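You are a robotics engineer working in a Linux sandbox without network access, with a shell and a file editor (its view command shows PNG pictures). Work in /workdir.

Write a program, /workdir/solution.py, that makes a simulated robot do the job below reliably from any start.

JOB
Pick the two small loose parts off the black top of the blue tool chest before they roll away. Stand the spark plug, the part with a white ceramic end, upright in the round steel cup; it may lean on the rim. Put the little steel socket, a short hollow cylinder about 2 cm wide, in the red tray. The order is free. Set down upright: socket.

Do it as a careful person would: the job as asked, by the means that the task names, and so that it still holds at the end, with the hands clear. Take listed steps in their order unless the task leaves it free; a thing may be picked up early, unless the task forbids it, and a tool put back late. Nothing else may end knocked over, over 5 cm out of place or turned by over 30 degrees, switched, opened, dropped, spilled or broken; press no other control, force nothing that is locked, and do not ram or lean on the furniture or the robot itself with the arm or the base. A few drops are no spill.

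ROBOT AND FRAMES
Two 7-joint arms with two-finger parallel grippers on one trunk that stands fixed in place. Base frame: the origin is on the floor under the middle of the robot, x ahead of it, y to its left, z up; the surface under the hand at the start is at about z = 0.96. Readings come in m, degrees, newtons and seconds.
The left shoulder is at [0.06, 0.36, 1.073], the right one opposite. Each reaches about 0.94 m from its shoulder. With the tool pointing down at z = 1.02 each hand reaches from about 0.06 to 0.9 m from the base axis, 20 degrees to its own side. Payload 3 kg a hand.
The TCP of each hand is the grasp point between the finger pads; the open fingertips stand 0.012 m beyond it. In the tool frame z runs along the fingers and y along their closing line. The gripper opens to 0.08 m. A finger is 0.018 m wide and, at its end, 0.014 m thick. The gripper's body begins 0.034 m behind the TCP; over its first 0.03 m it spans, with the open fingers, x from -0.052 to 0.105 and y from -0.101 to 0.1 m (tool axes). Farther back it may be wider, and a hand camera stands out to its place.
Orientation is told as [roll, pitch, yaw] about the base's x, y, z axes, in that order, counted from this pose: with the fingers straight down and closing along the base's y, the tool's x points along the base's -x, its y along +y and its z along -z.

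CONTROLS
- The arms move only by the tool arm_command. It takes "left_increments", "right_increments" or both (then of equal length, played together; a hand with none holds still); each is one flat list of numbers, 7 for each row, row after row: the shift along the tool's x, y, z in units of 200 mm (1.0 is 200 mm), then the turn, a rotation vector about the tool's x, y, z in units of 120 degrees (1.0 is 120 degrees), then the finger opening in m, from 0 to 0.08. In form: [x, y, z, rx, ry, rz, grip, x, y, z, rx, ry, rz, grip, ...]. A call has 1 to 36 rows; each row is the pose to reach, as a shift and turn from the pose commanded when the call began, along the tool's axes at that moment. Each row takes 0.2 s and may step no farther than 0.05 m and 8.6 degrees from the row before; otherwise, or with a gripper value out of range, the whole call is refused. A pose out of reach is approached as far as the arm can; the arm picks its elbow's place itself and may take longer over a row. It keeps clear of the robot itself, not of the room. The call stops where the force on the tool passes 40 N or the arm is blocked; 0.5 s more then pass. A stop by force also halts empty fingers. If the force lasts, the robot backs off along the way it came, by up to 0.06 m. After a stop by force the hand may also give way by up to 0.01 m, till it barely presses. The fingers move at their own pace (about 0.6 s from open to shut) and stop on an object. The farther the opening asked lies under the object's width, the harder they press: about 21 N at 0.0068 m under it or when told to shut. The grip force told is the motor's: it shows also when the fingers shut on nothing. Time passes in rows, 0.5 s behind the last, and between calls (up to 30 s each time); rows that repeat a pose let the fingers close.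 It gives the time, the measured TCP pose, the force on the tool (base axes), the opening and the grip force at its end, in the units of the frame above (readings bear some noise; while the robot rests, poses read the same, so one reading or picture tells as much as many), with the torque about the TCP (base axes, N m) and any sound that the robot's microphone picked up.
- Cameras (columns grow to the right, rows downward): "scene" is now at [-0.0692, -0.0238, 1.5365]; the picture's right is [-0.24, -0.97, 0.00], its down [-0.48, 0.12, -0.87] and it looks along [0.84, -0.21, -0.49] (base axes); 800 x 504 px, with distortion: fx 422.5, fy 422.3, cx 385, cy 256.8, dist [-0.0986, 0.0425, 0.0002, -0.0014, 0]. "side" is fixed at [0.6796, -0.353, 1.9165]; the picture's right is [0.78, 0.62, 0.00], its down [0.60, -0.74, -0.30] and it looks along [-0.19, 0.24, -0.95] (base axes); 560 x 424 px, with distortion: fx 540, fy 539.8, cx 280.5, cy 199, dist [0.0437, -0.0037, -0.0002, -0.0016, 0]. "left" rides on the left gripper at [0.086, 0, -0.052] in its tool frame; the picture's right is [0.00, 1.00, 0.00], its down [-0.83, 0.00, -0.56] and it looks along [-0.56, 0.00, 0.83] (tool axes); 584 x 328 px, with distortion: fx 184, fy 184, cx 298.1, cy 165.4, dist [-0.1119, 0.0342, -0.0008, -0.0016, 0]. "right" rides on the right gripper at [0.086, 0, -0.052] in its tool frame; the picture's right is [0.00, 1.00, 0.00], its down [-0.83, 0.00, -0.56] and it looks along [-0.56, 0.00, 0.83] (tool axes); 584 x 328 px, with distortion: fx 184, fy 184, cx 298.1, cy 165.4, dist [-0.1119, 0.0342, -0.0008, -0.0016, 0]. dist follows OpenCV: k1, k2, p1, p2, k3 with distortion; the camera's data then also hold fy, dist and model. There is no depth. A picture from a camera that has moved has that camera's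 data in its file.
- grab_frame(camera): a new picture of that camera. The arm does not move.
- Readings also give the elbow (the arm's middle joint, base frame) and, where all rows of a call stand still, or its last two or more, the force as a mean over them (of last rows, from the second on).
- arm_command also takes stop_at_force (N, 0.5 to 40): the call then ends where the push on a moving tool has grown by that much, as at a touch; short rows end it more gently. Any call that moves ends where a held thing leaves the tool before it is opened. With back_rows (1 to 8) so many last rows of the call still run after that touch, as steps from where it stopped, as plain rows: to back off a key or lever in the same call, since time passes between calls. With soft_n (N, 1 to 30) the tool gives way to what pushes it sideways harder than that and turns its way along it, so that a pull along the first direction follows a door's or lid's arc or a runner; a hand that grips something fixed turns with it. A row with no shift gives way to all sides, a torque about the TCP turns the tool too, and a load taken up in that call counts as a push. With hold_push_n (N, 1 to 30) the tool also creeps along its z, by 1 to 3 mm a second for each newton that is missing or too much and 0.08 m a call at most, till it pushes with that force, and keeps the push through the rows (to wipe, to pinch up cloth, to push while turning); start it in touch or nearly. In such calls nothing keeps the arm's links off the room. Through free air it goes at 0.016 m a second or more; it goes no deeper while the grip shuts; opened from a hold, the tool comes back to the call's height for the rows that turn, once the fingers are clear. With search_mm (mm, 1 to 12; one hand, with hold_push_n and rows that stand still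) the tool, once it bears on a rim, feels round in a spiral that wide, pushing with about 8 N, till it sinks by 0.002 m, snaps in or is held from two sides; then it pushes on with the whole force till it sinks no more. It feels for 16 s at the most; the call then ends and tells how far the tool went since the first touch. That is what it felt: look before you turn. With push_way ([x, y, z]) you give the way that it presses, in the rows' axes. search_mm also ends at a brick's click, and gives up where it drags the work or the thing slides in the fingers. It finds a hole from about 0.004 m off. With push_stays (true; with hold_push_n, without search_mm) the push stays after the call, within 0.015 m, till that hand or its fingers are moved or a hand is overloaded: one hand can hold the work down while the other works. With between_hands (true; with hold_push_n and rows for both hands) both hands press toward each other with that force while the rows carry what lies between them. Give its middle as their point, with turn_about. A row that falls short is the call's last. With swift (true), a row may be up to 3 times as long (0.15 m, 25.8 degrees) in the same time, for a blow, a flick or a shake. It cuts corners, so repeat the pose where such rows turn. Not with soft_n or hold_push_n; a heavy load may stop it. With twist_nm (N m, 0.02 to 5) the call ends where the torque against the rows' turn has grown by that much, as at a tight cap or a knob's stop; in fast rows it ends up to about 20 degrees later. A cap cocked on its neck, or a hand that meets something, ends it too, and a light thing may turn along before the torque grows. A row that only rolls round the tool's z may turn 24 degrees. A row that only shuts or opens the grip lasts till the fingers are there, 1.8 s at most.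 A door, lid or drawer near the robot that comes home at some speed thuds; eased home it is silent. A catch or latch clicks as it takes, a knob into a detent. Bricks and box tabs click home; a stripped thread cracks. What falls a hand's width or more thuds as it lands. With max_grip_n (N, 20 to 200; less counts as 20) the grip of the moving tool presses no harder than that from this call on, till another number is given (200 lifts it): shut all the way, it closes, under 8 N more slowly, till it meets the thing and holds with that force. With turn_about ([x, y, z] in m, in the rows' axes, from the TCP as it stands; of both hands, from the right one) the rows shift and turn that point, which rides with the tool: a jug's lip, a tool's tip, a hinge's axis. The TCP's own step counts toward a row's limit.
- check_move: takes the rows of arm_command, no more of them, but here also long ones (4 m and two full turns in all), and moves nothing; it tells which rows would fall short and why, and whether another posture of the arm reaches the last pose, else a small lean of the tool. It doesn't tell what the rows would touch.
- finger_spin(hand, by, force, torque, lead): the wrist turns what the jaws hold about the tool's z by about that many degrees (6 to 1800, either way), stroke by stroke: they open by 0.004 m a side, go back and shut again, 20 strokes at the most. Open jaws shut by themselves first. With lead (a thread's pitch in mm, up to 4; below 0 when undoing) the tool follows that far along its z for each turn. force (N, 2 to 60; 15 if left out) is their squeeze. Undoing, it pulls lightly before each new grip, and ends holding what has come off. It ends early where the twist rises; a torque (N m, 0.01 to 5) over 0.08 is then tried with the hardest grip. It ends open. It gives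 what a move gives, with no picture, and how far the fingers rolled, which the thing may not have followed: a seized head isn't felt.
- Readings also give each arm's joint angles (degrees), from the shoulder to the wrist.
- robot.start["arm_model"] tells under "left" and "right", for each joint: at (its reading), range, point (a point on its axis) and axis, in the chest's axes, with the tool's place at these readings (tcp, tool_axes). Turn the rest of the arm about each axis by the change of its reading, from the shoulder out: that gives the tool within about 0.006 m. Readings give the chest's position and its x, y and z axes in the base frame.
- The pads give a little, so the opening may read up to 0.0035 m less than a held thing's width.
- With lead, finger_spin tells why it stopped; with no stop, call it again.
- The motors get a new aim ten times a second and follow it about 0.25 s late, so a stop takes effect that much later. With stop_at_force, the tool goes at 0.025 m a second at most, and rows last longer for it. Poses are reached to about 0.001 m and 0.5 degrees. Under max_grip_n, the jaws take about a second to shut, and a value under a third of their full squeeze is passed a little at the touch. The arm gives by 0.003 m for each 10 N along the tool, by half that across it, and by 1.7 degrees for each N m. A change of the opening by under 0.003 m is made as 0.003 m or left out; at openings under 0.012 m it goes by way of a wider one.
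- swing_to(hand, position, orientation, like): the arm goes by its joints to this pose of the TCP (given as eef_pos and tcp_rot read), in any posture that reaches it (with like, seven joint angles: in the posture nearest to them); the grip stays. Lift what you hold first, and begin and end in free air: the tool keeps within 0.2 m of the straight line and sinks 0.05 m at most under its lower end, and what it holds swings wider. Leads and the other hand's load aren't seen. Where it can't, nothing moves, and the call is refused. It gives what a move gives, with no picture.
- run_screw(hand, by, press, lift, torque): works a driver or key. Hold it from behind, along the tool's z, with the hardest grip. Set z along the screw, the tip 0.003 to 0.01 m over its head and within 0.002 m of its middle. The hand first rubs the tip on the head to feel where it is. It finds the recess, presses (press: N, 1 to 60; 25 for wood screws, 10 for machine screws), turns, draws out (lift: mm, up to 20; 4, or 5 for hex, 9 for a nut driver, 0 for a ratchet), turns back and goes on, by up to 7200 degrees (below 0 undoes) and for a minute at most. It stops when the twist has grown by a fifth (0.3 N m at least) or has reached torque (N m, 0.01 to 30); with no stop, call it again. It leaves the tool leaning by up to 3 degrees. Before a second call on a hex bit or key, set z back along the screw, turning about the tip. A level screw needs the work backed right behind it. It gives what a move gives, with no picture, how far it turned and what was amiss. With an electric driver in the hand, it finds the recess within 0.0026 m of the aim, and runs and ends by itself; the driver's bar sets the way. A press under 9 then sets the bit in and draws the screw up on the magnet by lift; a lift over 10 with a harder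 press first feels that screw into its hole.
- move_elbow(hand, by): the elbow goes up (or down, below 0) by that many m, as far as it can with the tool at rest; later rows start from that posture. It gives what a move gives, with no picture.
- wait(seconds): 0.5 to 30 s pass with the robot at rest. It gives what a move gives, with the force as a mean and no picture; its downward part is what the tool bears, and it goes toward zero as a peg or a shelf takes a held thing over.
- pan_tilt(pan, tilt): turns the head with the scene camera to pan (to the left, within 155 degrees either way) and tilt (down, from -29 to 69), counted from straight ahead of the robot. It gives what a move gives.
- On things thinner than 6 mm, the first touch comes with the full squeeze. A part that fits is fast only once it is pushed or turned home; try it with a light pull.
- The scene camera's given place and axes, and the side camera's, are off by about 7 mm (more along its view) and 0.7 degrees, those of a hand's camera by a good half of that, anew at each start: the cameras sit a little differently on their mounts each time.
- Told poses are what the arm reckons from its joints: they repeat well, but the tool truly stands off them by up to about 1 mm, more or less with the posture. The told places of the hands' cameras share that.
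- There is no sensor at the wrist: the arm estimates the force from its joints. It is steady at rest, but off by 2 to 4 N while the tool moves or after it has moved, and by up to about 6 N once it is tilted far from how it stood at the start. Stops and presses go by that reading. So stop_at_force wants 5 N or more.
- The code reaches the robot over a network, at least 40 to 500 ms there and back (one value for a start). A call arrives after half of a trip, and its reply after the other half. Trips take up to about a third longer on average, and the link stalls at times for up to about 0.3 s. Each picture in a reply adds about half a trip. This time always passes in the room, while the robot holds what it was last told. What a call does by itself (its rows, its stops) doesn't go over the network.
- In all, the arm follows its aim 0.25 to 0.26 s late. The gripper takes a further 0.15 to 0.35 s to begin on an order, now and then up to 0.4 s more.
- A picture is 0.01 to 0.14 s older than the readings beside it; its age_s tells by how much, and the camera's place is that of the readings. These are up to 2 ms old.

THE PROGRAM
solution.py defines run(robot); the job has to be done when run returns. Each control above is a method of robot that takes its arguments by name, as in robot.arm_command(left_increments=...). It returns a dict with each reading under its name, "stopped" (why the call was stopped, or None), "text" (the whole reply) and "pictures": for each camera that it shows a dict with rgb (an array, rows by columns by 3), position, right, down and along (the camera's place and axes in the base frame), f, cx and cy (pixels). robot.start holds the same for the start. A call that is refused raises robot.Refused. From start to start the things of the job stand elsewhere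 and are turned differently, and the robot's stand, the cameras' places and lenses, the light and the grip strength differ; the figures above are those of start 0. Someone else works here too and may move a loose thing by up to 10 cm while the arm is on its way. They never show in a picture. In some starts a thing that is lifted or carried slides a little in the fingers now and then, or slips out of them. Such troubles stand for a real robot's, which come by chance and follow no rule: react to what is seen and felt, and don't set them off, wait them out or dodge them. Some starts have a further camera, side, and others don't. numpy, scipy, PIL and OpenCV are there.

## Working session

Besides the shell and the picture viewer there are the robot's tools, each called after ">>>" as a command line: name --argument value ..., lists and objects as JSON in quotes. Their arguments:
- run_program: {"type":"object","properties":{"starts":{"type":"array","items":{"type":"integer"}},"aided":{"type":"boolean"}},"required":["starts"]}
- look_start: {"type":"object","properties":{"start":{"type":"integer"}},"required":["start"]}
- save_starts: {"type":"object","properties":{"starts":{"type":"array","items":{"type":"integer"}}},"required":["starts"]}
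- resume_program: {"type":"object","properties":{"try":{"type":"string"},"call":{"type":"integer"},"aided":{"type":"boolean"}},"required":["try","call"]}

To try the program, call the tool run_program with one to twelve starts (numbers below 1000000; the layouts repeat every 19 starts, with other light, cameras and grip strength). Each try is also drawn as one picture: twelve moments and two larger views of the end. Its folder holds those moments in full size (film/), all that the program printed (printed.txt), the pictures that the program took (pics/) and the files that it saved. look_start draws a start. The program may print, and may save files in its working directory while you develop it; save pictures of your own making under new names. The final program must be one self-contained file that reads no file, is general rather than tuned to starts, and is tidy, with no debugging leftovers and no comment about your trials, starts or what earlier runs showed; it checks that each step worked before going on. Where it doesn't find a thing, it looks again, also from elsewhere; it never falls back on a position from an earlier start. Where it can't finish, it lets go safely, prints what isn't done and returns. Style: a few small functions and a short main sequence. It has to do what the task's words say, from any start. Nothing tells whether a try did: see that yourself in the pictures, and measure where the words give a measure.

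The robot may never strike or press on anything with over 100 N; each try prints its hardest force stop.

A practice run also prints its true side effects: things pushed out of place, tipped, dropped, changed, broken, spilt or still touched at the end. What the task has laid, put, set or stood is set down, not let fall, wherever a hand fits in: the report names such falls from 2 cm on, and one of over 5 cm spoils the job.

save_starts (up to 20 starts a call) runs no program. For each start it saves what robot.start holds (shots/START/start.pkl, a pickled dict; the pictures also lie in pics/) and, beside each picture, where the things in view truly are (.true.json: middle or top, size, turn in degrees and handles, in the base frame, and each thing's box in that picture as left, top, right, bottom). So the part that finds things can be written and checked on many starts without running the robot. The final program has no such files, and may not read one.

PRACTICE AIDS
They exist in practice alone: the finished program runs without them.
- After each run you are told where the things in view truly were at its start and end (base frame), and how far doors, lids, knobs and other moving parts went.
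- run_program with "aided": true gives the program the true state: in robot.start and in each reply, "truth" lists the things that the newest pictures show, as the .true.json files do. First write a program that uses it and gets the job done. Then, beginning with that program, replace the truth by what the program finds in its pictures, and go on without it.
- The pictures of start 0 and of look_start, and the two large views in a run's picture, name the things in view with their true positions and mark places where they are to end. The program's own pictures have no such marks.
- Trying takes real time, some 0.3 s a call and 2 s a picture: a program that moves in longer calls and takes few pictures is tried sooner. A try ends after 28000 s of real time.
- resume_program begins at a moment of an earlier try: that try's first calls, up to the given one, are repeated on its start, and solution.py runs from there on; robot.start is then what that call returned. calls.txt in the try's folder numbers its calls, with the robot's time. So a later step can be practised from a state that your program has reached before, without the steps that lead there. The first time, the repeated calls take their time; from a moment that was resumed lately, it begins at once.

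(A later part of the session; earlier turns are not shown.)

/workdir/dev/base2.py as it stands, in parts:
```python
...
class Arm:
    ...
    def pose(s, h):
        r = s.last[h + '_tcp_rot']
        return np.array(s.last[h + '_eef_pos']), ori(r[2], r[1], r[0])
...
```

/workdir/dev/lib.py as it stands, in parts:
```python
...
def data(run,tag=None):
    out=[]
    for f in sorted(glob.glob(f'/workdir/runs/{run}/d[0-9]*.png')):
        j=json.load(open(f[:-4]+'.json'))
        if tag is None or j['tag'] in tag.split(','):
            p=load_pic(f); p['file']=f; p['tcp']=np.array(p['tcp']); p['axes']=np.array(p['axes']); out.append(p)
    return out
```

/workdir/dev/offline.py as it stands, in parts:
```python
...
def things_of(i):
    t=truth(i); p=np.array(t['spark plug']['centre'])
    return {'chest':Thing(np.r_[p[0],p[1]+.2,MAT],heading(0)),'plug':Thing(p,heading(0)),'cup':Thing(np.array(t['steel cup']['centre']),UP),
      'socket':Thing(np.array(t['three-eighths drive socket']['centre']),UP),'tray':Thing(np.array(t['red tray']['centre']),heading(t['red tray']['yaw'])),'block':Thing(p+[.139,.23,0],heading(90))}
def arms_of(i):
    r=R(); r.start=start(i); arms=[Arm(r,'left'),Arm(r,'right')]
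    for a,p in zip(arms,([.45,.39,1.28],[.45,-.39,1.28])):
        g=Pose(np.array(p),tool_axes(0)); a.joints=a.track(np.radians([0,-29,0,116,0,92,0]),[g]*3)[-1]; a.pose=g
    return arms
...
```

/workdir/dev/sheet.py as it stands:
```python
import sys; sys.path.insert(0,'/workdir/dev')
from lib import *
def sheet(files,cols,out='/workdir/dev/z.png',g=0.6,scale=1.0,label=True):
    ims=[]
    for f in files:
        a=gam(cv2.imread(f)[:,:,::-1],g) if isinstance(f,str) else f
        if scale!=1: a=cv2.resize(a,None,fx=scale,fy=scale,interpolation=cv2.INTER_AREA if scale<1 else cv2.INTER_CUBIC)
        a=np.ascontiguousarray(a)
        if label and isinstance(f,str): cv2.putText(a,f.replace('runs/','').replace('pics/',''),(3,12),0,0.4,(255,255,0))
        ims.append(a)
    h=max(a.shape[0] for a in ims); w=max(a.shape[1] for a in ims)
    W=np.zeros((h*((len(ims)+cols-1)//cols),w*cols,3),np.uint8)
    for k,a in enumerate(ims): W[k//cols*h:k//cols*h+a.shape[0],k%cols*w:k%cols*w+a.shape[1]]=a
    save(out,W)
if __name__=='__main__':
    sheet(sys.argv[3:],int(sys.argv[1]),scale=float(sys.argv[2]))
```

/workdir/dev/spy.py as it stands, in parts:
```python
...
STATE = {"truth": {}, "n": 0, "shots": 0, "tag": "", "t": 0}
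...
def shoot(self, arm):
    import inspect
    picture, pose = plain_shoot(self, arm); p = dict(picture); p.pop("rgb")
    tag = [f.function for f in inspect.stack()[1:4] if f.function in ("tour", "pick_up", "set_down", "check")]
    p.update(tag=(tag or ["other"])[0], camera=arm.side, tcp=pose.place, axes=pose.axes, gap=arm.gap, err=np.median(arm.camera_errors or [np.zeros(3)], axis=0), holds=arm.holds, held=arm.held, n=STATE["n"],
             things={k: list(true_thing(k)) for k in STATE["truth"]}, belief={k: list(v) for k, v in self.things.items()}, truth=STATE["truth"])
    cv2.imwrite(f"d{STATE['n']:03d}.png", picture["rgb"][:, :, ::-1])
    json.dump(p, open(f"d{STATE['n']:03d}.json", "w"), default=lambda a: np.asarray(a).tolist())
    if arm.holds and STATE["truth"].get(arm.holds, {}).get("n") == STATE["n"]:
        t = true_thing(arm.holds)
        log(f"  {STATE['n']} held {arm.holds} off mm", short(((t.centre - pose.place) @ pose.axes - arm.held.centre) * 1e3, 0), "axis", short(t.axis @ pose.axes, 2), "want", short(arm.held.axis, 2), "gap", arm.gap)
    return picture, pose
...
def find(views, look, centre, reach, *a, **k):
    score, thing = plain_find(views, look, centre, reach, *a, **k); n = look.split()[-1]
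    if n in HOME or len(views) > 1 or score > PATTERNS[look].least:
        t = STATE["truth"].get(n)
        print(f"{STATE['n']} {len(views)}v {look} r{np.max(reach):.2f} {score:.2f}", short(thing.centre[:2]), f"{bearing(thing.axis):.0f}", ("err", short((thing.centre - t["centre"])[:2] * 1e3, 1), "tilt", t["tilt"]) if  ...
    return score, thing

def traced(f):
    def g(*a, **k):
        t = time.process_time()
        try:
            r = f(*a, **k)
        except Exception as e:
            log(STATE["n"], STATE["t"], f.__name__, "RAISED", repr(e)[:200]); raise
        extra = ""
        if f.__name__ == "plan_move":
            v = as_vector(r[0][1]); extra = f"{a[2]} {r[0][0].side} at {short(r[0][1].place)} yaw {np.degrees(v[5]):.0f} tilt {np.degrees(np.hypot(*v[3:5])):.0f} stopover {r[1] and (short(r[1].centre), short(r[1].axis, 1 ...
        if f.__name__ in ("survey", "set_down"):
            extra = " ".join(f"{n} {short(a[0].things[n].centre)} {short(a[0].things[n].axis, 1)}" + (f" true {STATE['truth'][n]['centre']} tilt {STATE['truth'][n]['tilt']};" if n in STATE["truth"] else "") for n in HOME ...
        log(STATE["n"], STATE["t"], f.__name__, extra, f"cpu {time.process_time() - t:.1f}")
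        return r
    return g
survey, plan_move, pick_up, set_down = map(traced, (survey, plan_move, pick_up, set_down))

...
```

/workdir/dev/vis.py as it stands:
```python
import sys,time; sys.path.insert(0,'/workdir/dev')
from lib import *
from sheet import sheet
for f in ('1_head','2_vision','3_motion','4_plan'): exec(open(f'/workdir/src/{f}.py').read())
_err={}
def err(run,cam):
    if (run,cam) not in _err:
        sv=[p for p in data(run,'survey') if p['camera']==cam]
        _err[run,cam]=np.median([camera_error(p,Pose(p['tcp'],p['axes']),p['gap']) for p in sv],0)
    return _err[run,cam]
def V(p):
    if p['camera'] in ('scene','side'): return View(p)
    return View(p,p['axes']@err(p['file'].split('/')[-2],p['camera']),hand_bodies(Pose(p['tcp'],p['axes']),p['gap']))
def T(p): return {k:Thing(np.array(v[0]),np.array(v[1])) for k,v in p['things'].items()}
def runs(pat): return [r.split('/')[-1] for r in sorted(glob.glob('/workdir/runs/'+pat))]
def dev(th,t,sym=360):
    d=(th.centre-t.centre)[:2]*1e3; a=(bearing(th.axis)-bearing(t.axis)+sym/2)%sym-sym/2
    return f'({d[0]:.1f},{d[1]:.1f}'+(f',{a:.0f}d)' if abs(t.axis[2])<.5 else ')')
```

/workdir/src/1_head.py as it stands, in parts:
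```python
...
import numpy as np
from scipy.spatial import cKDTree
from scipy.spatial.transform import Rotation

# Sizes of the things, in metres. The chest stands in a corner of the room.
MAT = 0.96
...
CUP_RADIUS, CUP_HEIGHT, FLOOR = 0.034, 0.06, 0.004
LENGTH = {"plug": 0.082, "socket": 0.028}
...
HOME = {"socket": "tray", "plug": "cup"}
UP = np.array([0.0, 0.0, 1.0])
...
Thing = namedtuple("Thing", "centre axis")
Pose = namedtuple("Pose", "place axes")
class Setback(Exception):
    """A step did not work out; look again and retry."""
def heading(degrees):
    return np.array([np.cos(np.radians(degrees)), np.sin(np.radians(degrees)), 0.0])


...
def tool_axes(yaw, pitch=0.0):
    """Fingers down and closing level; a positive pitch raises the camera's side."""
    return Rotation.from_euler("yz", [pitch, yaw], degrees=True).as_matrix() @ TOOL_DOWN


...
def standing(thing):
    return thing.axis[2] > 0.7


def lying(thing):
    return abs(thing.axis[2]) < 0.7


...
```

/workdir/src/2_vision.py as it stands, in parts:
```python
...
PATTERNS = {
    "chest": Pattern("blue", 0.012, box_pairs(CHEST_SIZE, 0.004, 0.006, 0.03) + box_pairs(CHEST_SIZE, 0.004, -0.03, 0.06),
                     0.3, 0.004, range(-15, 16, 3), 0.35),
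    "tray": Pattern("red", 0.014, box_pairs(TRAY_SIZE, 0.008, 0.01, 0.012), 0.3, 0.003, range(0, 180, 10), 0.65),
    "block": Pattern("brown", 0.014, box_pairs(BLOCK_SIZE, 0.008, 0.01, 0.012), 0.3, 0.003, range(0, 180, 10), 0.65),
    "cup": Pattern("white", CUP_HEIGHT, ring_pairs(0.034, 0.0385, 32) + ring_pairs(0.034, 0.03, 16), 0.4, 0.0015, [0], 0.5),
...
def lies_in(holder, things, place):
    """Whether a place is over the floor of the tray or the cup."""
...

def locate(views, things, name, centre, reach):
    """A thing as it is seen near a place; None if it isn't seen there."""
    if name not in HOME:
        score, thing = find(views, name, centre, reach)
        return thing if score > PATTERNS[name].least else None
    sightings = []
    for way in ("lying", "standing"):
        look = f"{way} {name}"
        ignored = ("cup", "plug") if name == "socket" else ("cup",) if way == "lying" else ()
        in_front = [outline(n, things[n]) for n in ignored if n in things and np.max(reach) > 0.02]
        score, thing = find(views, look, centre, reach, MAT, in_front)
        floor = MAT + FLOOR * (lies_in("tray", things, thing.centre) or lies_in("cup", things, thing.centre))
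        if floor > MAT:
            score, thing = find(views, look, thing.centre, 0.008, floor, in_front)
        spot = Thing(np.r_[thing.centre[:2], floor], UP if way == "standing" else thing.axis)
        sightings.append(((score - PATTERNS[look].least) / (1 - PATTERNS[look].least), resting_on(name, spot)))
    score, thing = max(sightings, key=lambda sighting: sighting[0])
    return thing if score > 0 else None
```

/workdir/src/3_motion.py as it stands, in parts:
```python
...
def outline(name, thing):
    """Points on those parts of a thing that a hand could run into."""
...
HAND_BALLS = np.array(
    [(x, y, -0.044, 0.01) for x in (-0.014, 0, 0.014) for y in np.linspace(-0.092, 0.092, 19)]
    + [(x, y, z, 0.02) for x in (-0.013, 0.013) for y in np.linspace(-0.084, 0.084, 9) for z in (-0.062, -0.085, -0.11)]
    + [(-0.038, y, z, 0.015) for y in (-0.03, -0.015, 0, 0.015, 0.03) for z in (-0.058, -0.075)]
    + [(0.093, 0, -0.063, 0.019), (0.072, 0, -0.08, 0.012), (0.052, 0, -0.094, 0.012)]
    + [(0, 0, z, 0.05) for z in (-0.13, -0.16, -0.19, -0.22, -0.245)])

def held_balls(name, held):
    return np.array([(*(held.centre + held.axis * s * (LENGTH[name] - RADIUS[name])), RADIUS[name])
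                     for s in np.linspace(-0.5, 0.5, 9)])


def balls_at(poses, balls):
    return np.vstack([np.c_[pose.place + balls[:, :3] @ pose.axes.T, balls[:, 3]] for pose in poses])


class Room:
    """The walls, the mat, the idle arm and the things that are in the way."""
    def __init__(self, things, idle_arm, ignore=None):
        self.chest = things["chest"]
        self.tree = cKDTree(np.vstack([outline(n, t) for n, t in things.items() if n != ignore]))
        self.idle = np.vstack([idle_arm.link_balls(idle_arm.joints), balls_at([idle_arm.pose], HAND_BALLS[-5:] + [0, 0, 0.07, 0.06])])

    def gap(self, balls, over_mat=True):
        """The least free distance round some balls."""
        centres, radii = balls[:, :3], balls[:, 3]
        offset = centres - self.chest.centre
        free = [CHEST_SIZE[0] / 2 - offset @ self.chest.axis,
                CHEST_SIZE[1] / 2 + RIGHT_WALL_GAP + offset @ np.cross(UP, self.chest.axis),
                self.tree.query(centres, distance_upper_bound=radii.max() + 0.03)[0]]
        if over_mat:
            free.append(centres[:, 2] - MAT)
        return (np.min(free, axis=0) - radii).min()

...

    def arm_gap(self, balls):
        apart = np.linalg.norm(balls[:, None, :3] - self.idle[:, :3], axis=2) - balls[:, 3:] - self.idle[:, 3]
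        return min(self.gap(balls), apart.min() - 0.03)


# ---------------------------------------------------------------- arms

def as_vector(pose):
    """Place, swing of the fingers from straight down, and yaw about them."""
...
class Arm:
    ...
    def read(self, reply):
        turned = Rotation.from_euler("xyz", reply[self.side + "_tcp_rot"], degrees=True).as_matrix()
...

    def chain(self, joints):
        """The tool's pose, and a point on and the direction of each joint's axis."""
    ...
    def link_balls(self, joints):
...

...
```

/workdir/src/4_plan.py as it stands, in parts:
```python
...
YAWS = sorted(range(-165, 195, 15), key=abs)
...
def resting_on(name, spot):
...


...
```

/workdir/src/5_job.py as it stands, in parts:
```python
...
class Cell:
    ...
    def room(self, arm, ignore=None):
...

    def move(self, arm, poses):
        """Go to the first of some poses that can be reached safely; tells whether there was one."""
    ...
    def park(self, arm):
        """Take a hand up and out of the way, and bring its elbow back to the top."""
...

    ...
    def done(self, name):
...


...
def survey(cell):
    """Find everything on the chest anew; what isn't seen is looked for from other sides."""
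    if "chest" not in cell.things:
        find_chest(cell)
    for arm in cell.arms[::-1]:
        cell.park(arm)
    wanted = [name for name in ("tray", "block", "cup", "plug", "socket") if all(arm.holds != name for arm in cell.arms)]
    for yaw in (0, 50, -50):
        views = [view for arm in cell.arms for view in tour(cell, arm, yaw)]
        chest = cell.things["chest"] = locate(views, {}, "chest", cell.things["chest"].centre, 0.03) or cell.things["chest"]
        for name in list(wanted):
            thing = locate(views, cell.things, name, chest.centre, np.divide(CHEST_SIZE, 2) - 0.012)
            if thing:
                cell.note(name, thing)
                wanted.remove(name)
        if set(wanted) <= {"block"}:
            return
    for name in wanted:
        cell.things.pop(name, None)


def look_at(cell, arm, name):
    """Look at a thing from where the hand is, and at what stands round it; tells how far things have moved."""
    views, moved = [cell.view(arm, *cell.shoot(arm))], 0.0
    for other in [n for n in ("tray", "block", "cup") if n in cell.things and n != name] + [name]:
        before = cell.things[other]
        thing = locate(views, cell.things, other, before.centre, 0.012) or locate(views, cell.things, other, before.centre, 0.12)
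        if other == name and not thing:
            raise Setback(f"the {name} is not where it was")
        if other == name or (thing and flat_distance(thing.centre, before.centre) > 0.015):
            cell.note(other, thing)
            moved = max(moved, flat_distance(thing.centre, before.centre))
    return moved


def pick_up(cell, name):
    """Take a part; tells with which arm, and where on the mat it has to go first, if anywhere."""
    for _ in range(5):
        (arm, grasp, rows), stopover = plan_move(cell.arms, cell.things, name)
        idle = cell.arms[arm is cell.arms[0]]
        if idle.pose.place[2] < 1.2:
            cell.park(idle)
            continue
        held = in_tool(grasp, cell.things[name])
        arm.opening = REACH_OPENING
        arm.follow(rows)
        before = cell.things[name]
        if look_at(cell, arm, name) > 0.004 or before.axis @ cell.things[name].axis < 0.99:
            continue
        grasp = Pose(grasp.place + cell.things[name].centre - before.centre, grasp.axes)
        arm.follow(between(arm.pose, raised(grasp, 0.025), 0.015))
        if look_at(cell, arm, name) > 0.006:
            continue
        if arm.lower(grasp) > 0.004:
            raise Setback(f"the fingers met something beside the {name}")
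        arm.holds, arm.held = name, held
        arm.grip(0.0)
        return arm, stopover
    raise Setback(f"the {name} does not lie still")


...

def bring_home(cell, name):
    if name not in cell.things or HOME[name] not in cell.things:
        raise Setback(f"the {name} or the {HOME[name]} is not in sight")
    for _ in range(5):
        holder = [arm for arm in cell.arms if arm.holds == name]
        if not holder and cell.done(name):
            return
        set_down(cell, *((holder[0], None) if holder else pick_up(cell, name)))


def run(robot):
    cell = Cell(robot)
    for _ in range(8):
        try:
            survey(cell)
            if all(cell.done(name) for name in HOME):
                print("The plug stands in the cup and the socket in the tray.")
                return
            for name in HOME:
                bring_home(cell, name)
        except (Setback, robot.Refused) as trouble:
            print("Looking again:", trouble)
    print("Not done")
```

```bash
cd /workdir && ls runs | tail -n 5 && cut -c1-260 runs/010_start4/log.txt | head -n 70
```

```text
009_start22
009_start23
010_start27
010_start4
010_start5
17 32.8 survey socket [0.51, -0.243, 0.974] [0.0, 0.0, 1.0] true [0.509, -0.241, 0.974] tilt 0; plug [0.615, -0.291, 1.001] [0.0, 0.0, 1.0] true [0.669, -0.3, 0.969] tilt 90; cpu 3.6
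17 32.8 plan_move socket right at [0.51, -0.243, 0.981] yaw 0 tilt 0 stopover None cpu 0.0
21 39.6 plan_move RAISED Setback('there is no safe way to take the socket')
21 39.6 pick_up RAISED Setback('there is no safe way to take the socket')
37 73.6 survey socket [0.58, -0.258, 0.974] [0.0, 0.0, 1.0] true [0.58, -0.256, 0.974] tilt 0; plug [0.616, -0.29, 1.001] [0.0, 0.0, 1.0] true [0.669, -0.3, 0.969] tilt 90; cpu 3.4
37 73.6 plan_move socket left at [0.58, -0.258, 0.981] yaw 0 tilt 30 stopover None cpu 0.3
43 87.8 pick_up  cpu 0.6
44 89.4 set_down RAISED Setback('the left arm did not get there (None)')
  48 held socket off mm [-2.0, 1.0, 1.0] axis [-0.35, -0.37, -0.86] want [-0.5, 0.0, -0.87] gap 0.0183
  50 held socket off mm [-2.0, 1.0, 2.0] axis [-0.34, -0.36, -0.87] want [-0.5, 0.0, -0.87] gap 0.0183
  52 held socket off mm [-2.0, 1.0, 2.0] axis [-0.34, -0.36, -0.87] want [-0.5, 0.0, -0.87] gap 0.0183
60 121.6 survey socket [0.573, -0.258, 0.974] [0.0, 0.0, 1.0] true [0.449, 0.391, 1.273] tilt 30; plug [0.616, -0.291, 1.001] [0.0, 0.0, 1.0] true [0.669, -0.3, 0.969] tilt 90; cpu 2.2
  62 held socket off mm [-2.0, 0.0, 1.0] axis [-0.5, -0.0, -0.87] want [-0.5, 0.0, -0.87] gap 0.0183
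  64 held socket off mm [-2.0, 0.0, 1.0] axis [-0.5, 0.0, -0.87] want [-0.5, 0.0, -0.87] gap 0.0183
70 145.3 set_down socket [0.653, 0.144, 0.978] [0.0, 0.0, 1.0] true [0.656, 0.145, 0.978] tilt 0; plug [0.616, -0.291, 1.001] [0.0, 0.0, 1.0] true [0.669, -0.3, 0.969] tilt 90; cpu 0.4
70 145.3 plan_move plug right at [0.616, -0.291, 1.028] yaw 0 tilt 0 stopover None cpu 0.0
72 148.8 plan_move plug right at [0.612, -0.297, 1.028] yaw 0 tilt 0 stopover None cpu 0.0
76 152.1 plan_move plug right at [0.625, -0.299, 1.028] yaw 0 tilt 0 stopover None cpu 0.0
78 154.0 plan_move plug right at [0.64, -0.299, 1.028] yaw 0 tilt 0 stopover None cpu 0.0
80 155.6 plan_move plug right at [0.644, -0.299, 1.028] yaw 0 tilt 0 stopover None cpu 0.0
82 157.2 pick_up RAISED Setback('the plug does not lie still')
98 189.0 survey socket [0.653, 0.144, 0.978] [0.0, 0.0, 1.0] true [0.656, 0.145, 0.978] tilt 0; plug [0.618, -0.291, 1.001] [0.0, 0.0, 1.0] true [0.669, -0.3, 0.969] tilt 90; cpu 3.0
98 189.0 plan_move plug right at [0.618, -0.291, 1.028] yaw 0 tilt 0 stopover None cpu 0.0
100 193.8 plan_move plug right at [0.611, -0.297, 1.028] yaw 0 tilt 0 stopover None cpu 0.0
104 197.1 plan_move plug right at [0.624, -0.299, 1.028] yaw 0 tilt 0 stopover None cpu 0.0
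106 199.1 plan_move plug right at [0.614, -0.3, 1.028] yaw 0 tilt 0 stopover None cpu 0.0
110 202.3 plan_move plug right at [0.599, -0.299, 1.028] yaw 0 tilt 0 stopover None cpu 0.0
112 204.2 pick_up RAISED Setback('the plug does not lie still')
128 235.3 survey socket [0.684, -0.299, 0.969] [1.0, -0.0, 0.0] true [0.656, 0.145, 0.978] tilt 0; plug [0.615, -0.291, 1.001] [0.0, 0.0, 1.0] true [0.669, -0.3, 0.969] tilt 90; cpu 2.8
128 235.3 plan_move socket right at [0.691, -0.3, 0.977] yaw -2 tilt 35 stopover None cpu 0.5
132 242.7 pick_up RAISED Setback('the socket is not where it was')
149 275.7 survey socket [0.653, 0.144, 0.978] [0.0, 0.0, 1.0] true [0.656, 0.145, 0.978] tilt 0; plug [0.669, -0.301, 0.969] [1.0, 0.0, 0.0] true [0.669, -0.3, 0.969] tilt 90; cpu 3.1
149 275.7 plan_move plug right at [0.696, -0.301, 0.977] yaw 0 tilt 30 stopover None cpu 0.3
151 281.6 plan_move plug right at [0.678, -0.299, 1.028] yaw 0 tilt 0 stopover None cpu 0.0
153 284.2 plan_move plug right at [0.699, -0.3, 0.977] yaw 1 tilt 30 stopover None cpu 0.3
159 293.2 pick_up  cpu 1.2
  161 held plug off mm [0.0, 0.0, 0.0] axis [-0.87, 0.04, -0.5] want [-0.87, -0.0, -0.5] gap 0.0094
167 315.0 set_down socket [0.653, 0.144, 0.978] [0.0, 0.0, 1.0] true [0.656, 0.145, 0.978] tilt 0; plug [0.636, -0.161, 1.005] [0.0, 0.0, 1.0] true [0.617, -0.185, 1.005] tilt 0; cpu 0.6
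183 343.9 survey socket [0.653, 0.143, 0.978] [0.0, 0.0, 1.0] true [0.656, 0.145, 0.978] tilt 0; plug [0.617, -0.185, 1.005] [0.0, 0.0, 1.0] true [0.617, -0.185, 1.005] tilt 0; cpu 3.0
```

```bash
cd /workdir && sed -n '41,45p' runs/010_start4/spy.txt | cut -c1-230; grep -E "plug" runs/010_start4/find.txt | tail -n 12; grep -E "plug" runs/010_start27/find.txt | head -n 12; python3 - <<'E'
import sys; sys.path.insert(0,'dev')
from lib import *
from sheet import sheet
d=[p for p in data('010_start4') if p['n']>=161]
print([(p['n'],p['tag']) for p in d])
sheet([p['file'] for p in d],2)
E
```

```text
41 grab_frame left
42 86.4 arm_command left 9 [0.5768, -0.257, 0.9815] [0.0, -29.9, 0.1] [-0.1, -0.2, 0.3] [30.0, 51.0, 38.6, 69.4, -62.9, 61.9, 81.9] 0.0441  
43 87.8 arm_command left 2 [0.5766, -0.257, 0.9813] [0.0, -29.9, -0.4] [-1.5, -0.1, 0.3] [29.8, 50.9, 38.7, 69.7, -62.9, 61.5, 81.6] 0.0183  
44 89.4 arm_command left 23 [0.5767, -0.2561, 1.0801] [0.0, -29.8, -0.4] [-0.7, 0.3, -0.5] [31.2, 46.3, 40.1, 63.1, -57.4, 69.5, 74.5] 0.0183  
45 90.6 arm_command right 3 [0.4502, -0.3906, 1.2808] [0.3, 0.3, 0.0] [-0.4, 3.3, 2.6] [-4.5, -28.1, -0.1, 115.8, 0.2, 92.6, -4.6] 0.08  
153 1v standing plug r0.01 0.88 [0.667, -0.299] 0 ('err', [-1.7, 0.6], 'tilt', 90)
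155 1v lying plug r0.01 0.90 [0.669, -0.3] 0 ('err', [-0.3, 0.0], 'tilt', 90)
155 1v standing plug r0.01 0.88 [0.672, -0.299] 0 ('err', [3.0, 1.1], 'tilt', 90)
157 1v lying plug r0.01 0.91 [0.669, -0.3] 1 ('err', [0.4, 0.1], 'tilt', 90)
157 1v standing plug r0.01 0.91 [0.667, -0.299] 0 ('err', [-1.7, 1.3], 'tilt', 90)
165 1v lying plug r0.01 0.18 [0.628, -0.176] 18 ('err', [11.0, 9.5], 'tilt', 0)
165 1v lying plug r0.01 0.33 [0.638, -0.165] -26 ('err', [21.0, 19.8], 'tilt', 0)
165 1v standing plug r0.01 0.54 [0.629, -0.168] 0 ('err', [11.8, 16.8], 'tilt', 0)
165 1v standing plug r0.01 0.60 [0.636, -0.161] 0 ('err', [19.3, 24.2], 'tilt', 0)
183 6v lying plug r0.33 0.50 [0.611, 0.198] 39 ('err', [-6.0, 382.9], 'tilt', 0)
183 6v standing plug r0.33 0.82 [0.621, -0.181] 0 ('err', [3.9, 3.7], 'tilt', 0)
183 6v standing plug r0.01 0.79 [0.617, -0.185] 0 ('err', [-0.3, 0.3], 'tilt', 0)
17 6v lying plug r0.33 0.87 [0.619, -0.301] 1 ('err', [0.1, -0.6], 'tilt', 90)
17 6v standing plug r0.33 0.87 [0.567, -0.292] 0 ('err', [-52.3, 8.3], 'tilt', 90)
36 1v lying plug r0.01 0.48 [0.583, -0.298] -10 ('err', [-36.4, 2.2], 'tilt', 90)
36 1v standing plug r0.01 0.85 [0.563, -0.299] 0 ('err', [-56.5, 1.2], 'tilt', 90)
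38 1v lying plug r0.01 0.32 [0.57, -0.309] 19 ('err', [-49.0, -8.7], 'tilt', 90)
38 1v standing plug r0.01 0.88 [0.56, -0.301] 0 ('err', [-59.0, -0.9], 'tilt', 90)
40 1v lying plug r0.01 0.36 [0.572, -0.295] -10 ('err', [-47.5, 5.2], 'tilt', 90)
40 1v standing plug r0.01 0.84 [0.55, -0.301] 0 ('err', [-69.1, -1.1], 'tilt', 90)
42 1v lying plug r0.01 0.27 [0.566, -0.294] -12 ('err', [-52.6, 5.6], 'tilt', 90)
42 1v standing plug r0.01 0.84 [0.558, -0.302] 0 ('err', [-60.5, -1.6], 'tilt', 90)
44 1v lying plug r0.01 0.34 [0.569, -0.296] -10 ('err', [-49.5, 3.9], 'tilt', 90)
44 1v standing plug r0.01 0.88 [0.559, -0.301] 0 ('err', [-59.9, -1.5], 'tilt', 90)
[(161, 'set_down'), (165, 'set_down'), (171, 'tour'), (173, 'tour'), (175, 'tour'), (178, 'tour'), (180, 'tour'), (182, 'tour')]
```

View /workdir/dev/z.png

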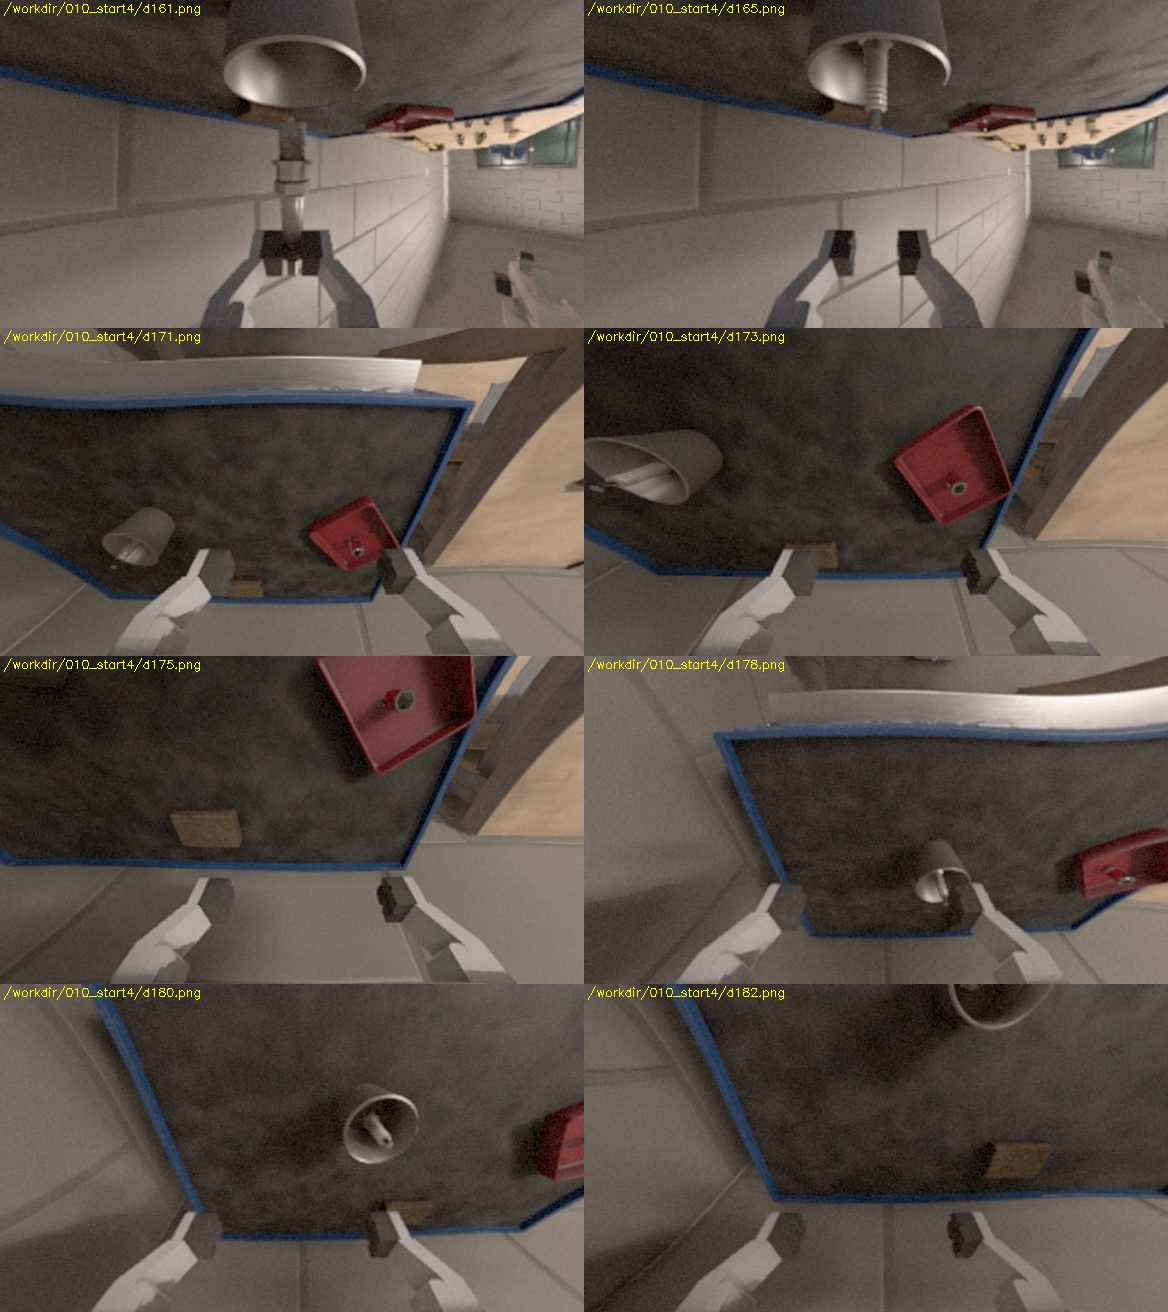

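```bash
cd /workdir && sed -n '43,47p' runs/010_start4/calls.txt | cut -c1-300; cat > dev/t5.py <<'E'
from offline import *
arms=arms_of(4); L,Rr=arms
L.joints=np.radians([31.2, 46.3, 40.1, 63.1, -57.4, 69.5, 74.5]); L.pose=L.chain(L.joints)[0]
th=things_of(4); room=Room(th,Rr,'socket')
b=L.link_balls(L.joints); print(L.pose.place.round(3)); print(b.round(3)); print(room.arm_gap(b))
hb=balls_at([L.pose],HAND_BALLS); ib=balls_at([Rr.pose],HAND_BALLS)
for n,x in (('hand',hb),('links',b)):
    print(n,(np.linalg.norm(x[:,None,:3]-ib[:,:3],axis=2)-x[:,3:]-ib[:,3]).min())
print(np.degrees(L.limits).round(), np.degrees(Rr.limits).round())
E
cd dev && python3 t5.py; grep -n "plan_move\|set_down\|survey" ../runs/010_start5/log.txt | head -n 12 | cut -c1-250; ls ../runs/010_start4/film
```

```text
43 87.8 s arm_command
44 89.4 s arm_command
45 90.6 s arm_command
46 96.5 s arm_command
47 100.3 s arm_command
[ 0.577 -0.256  1.08 ]
[[ 0.219  0.148  1.273  0.07 ]
 [ 0.265  0.174  1.246  0.07 ]
 [ 0.312  0.199  1.218  0.07 ]
 [ 0.322  0.07   1.246  0.07 ]
 [ 0.36   0.002  1.247  0.07 ]
 [ 0.391 -0.19   1.212  0.055]
 [ 0.454 -0.17   1.248  0.055]
 [ 0.517 -0.151  1.284  0.055]
 [ 0.344 -0.104  1.211  0.055]
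 [ 0.407 -0.084  1.247  0.055]
 [ 0.47  -0.065  1.283  0.055]]
0.04319836810105253
hand -0.0066018272206804975
links 0.08369646805726776
[[-164.  164.]
 [ -99.   99.]
 [-164.  164.]
 [   6.  174.]
 [-164.  164.]
 [ -33.  179.]
 [-209.  119.]] [[-164.  164.]
 [ -99.   99.]
 [-164.  164.]
 [   6.  174.]
 [-164.  164.]
 [ -33.  179.]
 [-209.  119.]]
1:16 30.1 survey socket [0.763, -0.205, 0.974] [0.0, 0.0, 1.0] true [0.763, -0.204, 0.974] tilt 0; plug [0.668, -0.29, 1.001] [0.0, 0.0, 1.0] true [0.719, -0.3, 0.969] tilt 90; cpu 3.7
2:16 30.1 plan_move socket right at [0.763, -0.205, 0.981] yaw 0 tilt 0 stopover None cpu 0.0
3:18 36.1 plan_move socket right at [0.687, -0.164, 0.981] yaw 0 tilt 0 stopover None cpu 0.0
6:31 62.0 set_down socket [0.703, 0.061, 0.978] [0.0, 0.0, 1.0] true [0.702, 0.062, 0.978] tilt 0; plug [0.668, -0.29, 1.001] [0.0, 0.0, 1.0] true [0.719, -0.3, 0.969] tilt 90; cpu 0.3
7:31 62.0 plan_move RAISED Setback('there is no safe way to take the plug')
9:47 121.2 survey socket [0.704, 0.063, 0.978] [0.0, 0.0, 1.0] true [0.702, 0.062, 0.978] tilt 0; plug [0.667, -0.289, 1.001] [0.0, 0.0, 1.0] true [0.719, -0.3, 0.969] tilt 90; cpu 3.1
10:47 121.2 plan_move RAISED Setback('there is no safe way to take the plug')
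12:79 208.1 survey socket [0.704, 0.063, 0.978] [0.0, 0.0, 1.0] true [0.702, 0.062, 0.978] tilt 0; plug [0.667, -0.29, 1.001] [0.0, 0.0, 1.0] true [0.719, -0.3, 0.969] tilt 90; cpu 4.6
13:79 208.1 plan_move RAISED Setback('there is no safe way to take the plug')
15:94 262.3 survey socket [0.703, 0.063, 0.978] [0.0, 0.0, 1.0] true [0.702, 0.062, 0.978] tilt 0; plug [0.667, -0.29, 1.001] [0.0, 0.0, 1.0] true [0.719, -0.3, 0.969] tilt 90; cpu 2.9
16:94 262.3 plan_move plug right at [0.667, -0.29, 1.028] yaw 0 tilt 0 stopover ([0.714, -0.14, 0.96], [0.0, 0.0, 1.0]) cpu 71.3
17:94 262.3 plan_move plug right at [0.667, -0.29, 1.028] yaw 0 tilt 0 stopover ([0.714, -0.14, 0.96], [0.0, 0.0, 1.0]) cpu 75.5
00_0s.png
01_21s.png
02_46s.png
03_64s.png
04_88s.png
05_110s.png
06_143s.png
07_171s.png
08_204s.png
09_241s.png
10_299s.png
11_344s.png
```

```bash
cd /workdir && python3 - <<'E'
p='/workdir/src/3_motion.py'; s=open(p).read()
s=s.replace('''        self.idle = np.vstack([idle_arm.link_balls(idle_arm.joints), balls_at([idle_arm.pose], HAND_BALLS[-5:] + [0, 0, 0.07, 0.06])])
''','''        self.idle = np.vstack([idle_arm.link_balls(idle_arm.joints), balls_at([idle_arm.pose], IDLE_HAND)])
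''')
s=s.replace('''                self.tree.query(centres, distance_upper_bound=radii.max() + 0.03)[0]]
''','''                self.tree.query(centres, distance_upper_bound=radii.max() + 0.03)[0],
                (cdist(centres, self.idle[:, :3]) - self.idle[:, 3]).min(axis=1) - 0.03]
''')
i=s.index('\n    def arm_gap'); j=s.index('\n\n# ---------------------------------------------------------------- arms')
s=s[:i]+s[j:]
s=s.replace('room.arm_gap(','room.gap(')
s=s.replace('''

def held_balls''','''IDLE_HAND = np.array([(0, 0, -0.05, 0.115), (0, 0, -0.12, 0.115), (0, 0, -0.2, 0.08)])


def held_balls''',1)
open(p,'w').write(s)
p='/workdir/src/1_head.py'; s=open(p).read()
s=s.replace("from scipy.spatial import cKDTree\n","from scipy.spatial import cKDTree\nfrom scipy.spatial.distance import cdist\n")
open(p,'w').write(s)

p='/workdir/src/2_vision.py'; s=open(p).read()
i=s.index('def locate')
s=s[:i]+'''def locate(views, things, name, centre, reach):
    """A thing as it is seen near a place; None if it isn't seen there."""
    if name not in HOME:
        score, thing = find(views, name, centre, reach)
        return thing if score > PATTERNS[name].least else None
    in_front = [outline(n, things[n]) for n in ("cup", "plug") if n != name and n in things and np.max(reach) > 0.02]
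    best, sighting = 0, None
    for look in ("lying plug",) if name == "plug" else ("lying socket", "standing socket"):
        score, thing = find(views, look, centre, reach, MAT, in_front)
        floor = MAT + FLOOR * lies_in("tray", things, thing.centre)
        if floor > MAT:
            score, thing = find(views, look, thing.centre, 0.008, floor, in_front)
        score = (score - PATTERNS[look].least) / (1 - PATTERNS[look].least)
        if score > best:
            best, sighting = score, resting_on(name, Thing(np.r_[thing.centre[:2], floor], thing.axis if "lying" in look else UP))
    return sighting


def plug_stands(view, place):
    """Whether, seen from above, the plug's ceramic shows at the height of the cup's rim near a place."""
    return find([view], "standing plug", place, 0.022)[0] > PATTERNS["standing plug"].least
'''
open(p,'w').write(s)

p='/workdir/src/5_job.py'; s=open(p).read()
s=s.replace('''        thing = locate(views, cell.things, other, before.centre, 0.012) or locate(views, cell.things, other, before.centre, 0.12)
''','''        if other == "plug" and standing(before):
            thing = plug_stands(views[0], before.centre) and before
        else:
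            thing = locate(views, cell.things, other, before.centre, 0.012) or locate(views, cell.things, other, before.centre, 0.12)
''')
s=s.replace('''def pick_up(''','''def inspect(cell, name):
    """Look at a part from nearly straight above; tells whether it stands where it should."""
    thing = cell.things[name]
    over = thing.centre + UP * (LENGTH[name] / 2 + 0.05)
    poses = [Pose(over + heading(yaw) * 0.06, tool_axes(yaw)) for yaw in YAWS]
    for arm in sorted(cell.arms, key=lambda arm: np.linalg.norm(arm.pose.place - over)):
        if cell.move(arm, poses):
            look_at(cell, arm, name)
            cell.park(arm)
            return cell.done(name)
        cell.park(arm)
    raise Setback(f"the {name} cannot be looked at")


def pick_up(''')
s=s.replace('''    look_at(cell, arm, name)
    cell.park(arm)


def bring_home''','''

def bring_home''')
s=s.replace('''        holder = [arm for arm in cell.arms if arm.holds == name]
        if not holder and cell.done(name):
            return
        set_down(cell, *((holder[0], None) if holder else pick_up(cell, name)))
''','''        holder = [arm for arm in cell.arms if arm.holds == name]
        if holder or not cell.done(name):
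            set_down(cell, *((holder[0], None) if holder else pick_up(cell, name)))
        if inspect(cell, name):
            return
    raise Setback(f"the {name} does not stay in the {HOME[name]}")
''')
s=s.replace('''            if all(cell.done(name) for name in HOME):
                print("The plug stands in the cup and the socket in the tray.")
                return
            for name in HOME:
                bring_home(cell, name)
''','''            bring_home(cell, "socket")
            bring_home(cell, "plug")
            if inspect(cell, "socket"):
                print("The plug stands in the cup and the socket in the tray.")
                return
''')
s=s.replace('''        if set(wanted) <= {"block"}:
            return
''','''        if "plug" in wanted and "plug" in cell.things and standing(cell.things["plug"]):
            wanted.remove("plug")
        if set(wanted) <= {"block"}:
            return
''')
open(p,'w').write(s)
p='/workdir/dev/spy.py'; s=open(p).read()
s=s.replace("    import inspect\n","    import inspect as insp\n").replace("inspect.stack()","insp.stack()").replace('"check")','"inspect")')
s=s.replace('if f.__name__ in ("survey", "set_down"):','if f.__name__ in ("survey", "inspect"):')
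s=s.replace("survey, plan_move, pick_up, set_down = map(traced, (survey, plan_move, pick_up, set_down))","survey, plan_move, pick_up, set_down, inspect = map(traced, (survey, plan_move, pick_up, set_down, inspect))")
s=s.replace("for n in HOME if n in a[0].things)","for n in (a[1:] or HOME) if n in a[0].things)")
open(p,'w').write(s)
E
cat > dev/flip.py <<'E'


plain_locate = locate
def locate(views, things, name, centre, reach):
    thing = plain_locate(views, things, name, centre, reach)
    if name == "socket" and thing:
        if lying(thing): STATE["laid"] = True
        elif not STATE.get("laid"): thing = Thing(thing.centre, -UP)
    return thing
E
dev/build.sh dev/spy.py dev/flip.py && python3 -c "import solution" && cd dev && python3 offline.py | cut -c1-120 | grep -c NONE
```

```text
0
```

>>> run_program --starts '[28,29,30]' --aided true

```text
start 28: the program ran to its end; ended at 71 s after 30 calls; force stops 0; side effects: socket tipped; picture: runs/011_start28/film.png
truly, at the start (base frame, m): spark plug middle [0.669, -0.3, 0.969], turned 90.0 degrees; steel cup middle [0.546, -0.16, 0.99], turned 33.0 degrees; three-eighths drive socket middle [0.747, -0.019, 0.974], turned 57.0 degrees; red tray middle [0.538, 0.145, 0.971], turned 111.0 degrees; top tool chest drawer middle [0.569, -0.1, 0.872], slid to 0.0 (shut 0.0, open 0.375)
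truly, at the end (base frame, m): spark plug middle [0.669, -0.3, 0.969], turned 90.0 degrees; steel cup middle [0.546, -0.16, 0.99], turned 33.0 degrees; three-eighths drive socket middle [0.707, -0.026, 0.968], turned 2.0 degrees; red tray middle [0.538, 0.145, 0.971], turned 111.0 degrees; sanding block middle [0.808, -0.07, 0.971], turned 90.0 degrees; top tool chest drawer middle [0.569, -0.1, 0.872], slid to 0.0 (shut 0.0, open 0.375); second tool chest drawer middle [0.569, -0.1, 0.779], slid to 0.0 (shut 0.0, open 0.375); third tool chest drawer middle [0.569, -0.1, 0.685], slid to 0.0 (shut 0.0, open 0.375)
truly, parts that move: top tool chest drawer slides from 0 (shut) to 375 (open) mm: 0 at the start, 0 to 0 on the way, 0 at the end; second tool chest drawer slides from 0 (shut) to 375 (open) mm: 0 at the start, 0 to 0 on the way, 0 at the end; third tool chest drawer slides from 0 (shut) to 375 (open) mm: 0 at the start, 0 to 0 on the way, 0 at the end; fourth tool chest drawer slides from 0 (shut) to 375 (open) mm: 0 at the start, 0 to 0 on the way, 0 at the end
Looking again: there is no safe way to take the socket
CRASH *args, **kwds)
    result = getattr(arr, method)(*args, **kwds)
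numpy.exceptions.AxisError: axis2: axis 1 is out of bounds for array of dimension 1

start 29: the program ran to its end; ended at 453 s after 197 calls; force stops 0; side effects: spark plug is still touched; picture: runs/011_start29/film.png
truly, at the start (base frame, m): spark plug middle [0.669, -0.3, 0.969], turned 90.0 degrees; steel cup middle [0.809, -0.188, 0.99], turned 107.0 degrees; three-eighths drive socket middle [0.709, -0.002, 0.974], turned -27.0 degrees; red tray middle [0.645, 0.148, 0.971], turned 109.0 degrees; top tool chest drawer middle [0.569, -0.1, 0.872], slid to 0.0 (shut 0.0, open 0.375)
truly, at the end (base frame, m): spark plug middle [0.808, -0.189, 1.082], turned 96.0 degrees; steel cup middle [0.809, -0.188, 0.99], turned 107.0 degrees; three-eighths drive socket middle [0.649, 0.146, 0.978], turned -35.0 degrees; red tray middle [0.645, 0.148, 0.971], turned 109.0 degrees; sanding block middle [0.808, -0.07, 0.971], turned 90.0 degrees; top tool chest drawer middle [0.569, -0.1, 0.872], slid to 0.0 (shut 0.0, open 0.375); second tool chest drawer middle [0.569, -0.1, 0.779], slid to 0.0 (shut 0.0, open 0.375)
truly, parts that move: top tool chest drawer slides from 0 (shut) to 375 (open) mm: 0 at the start, 0 to 0 on the way, 0 at the end; second tool chest drawer slides from 0 (shut) to 375 (open) mm: 0 at the start, 0 to 0 on the way, 0 at the end; third tool chest drawer slides from 0 (shut) to 375 (open) mm: 0 at the start, 0 to 0 on the way, 0 at the end; fourth tool chest drawer slides from 0 (shut) to 375 (open) mm: 0 at the start, 0 to 0 on the way, 0 at the end
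Looking again: the cup is not where it was
Looking again: the cup is not where it was
Looking again: the cup is not where it was
Looking again: the cup is not where it was
Looking again: the cup is not where it was
Looking again: the cup is not where it was
Looking again: the cup is not where it was
Looking again: the cup is not where it was
Not done

start 30: the program ran to its end; ended at 438 s after 136 calls; force stops 0; side effects: none; picture: runs/011_start30/film.png
truly, at the start (base frame, m): spark plug middle [0.669, -0.3, 0.969], turned 90.0 degrees; steel cup middle [0.603, -0.165, 0.99], turned 30.0 degrees; three-eighths drive socket middle [0.803, -0.192, 0.974], turned 87.0 degrees; red tray middle [0.544, 0.133, 0.971], turned -83.0 degrees; sanding block middle [0.808, -0.07, 0.971], turned 90.0 degrees; top tool chest drawer middle [0.569, -0.1, 0.872], slid to 0.0 (shut 0.0, open 0.375)
truly, at the end (base frame, m): spark plug middle [0.669, -0.3, 0.969], turned 90.0 degrees; steel cup middle [0.603, -0.165, 0.99], turned 30.0 degrees; three-eighths drive socket middle [0.71, -0.169, 0.974], turned 85.0 degrees; red tray middle [0.544, 0.133, 0.971], turned -83.0 degrees
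truly, parts that move: top tool chest drawer slides from 0 (shut) to 375 (open) mm: 0 at the start, 0 to 0 on the way, 0 at the end; second tool chest drawer slides from 0 (shut) to 375 (open) mm: 0 at the start, 0 to 0 on the way, 0 at the end; third tool chest drawer slides from 0 (shut) to 375 (open) mm: 0 at the start, 0 to 0 on the way, 0 at the end
Looking again: the socket is not where it was
Looking again: there is no safe way to take the socket
Looking again: there is no safe way to take the socket
Looking again: there is no safe way to take the socket
Looking again: there is no safe way to take the socket
Looking again: there is no safe way to take the socket
Looking again: there is no safe way to take the socket
Looking again: there is no safe way to take the socket
Not done
```

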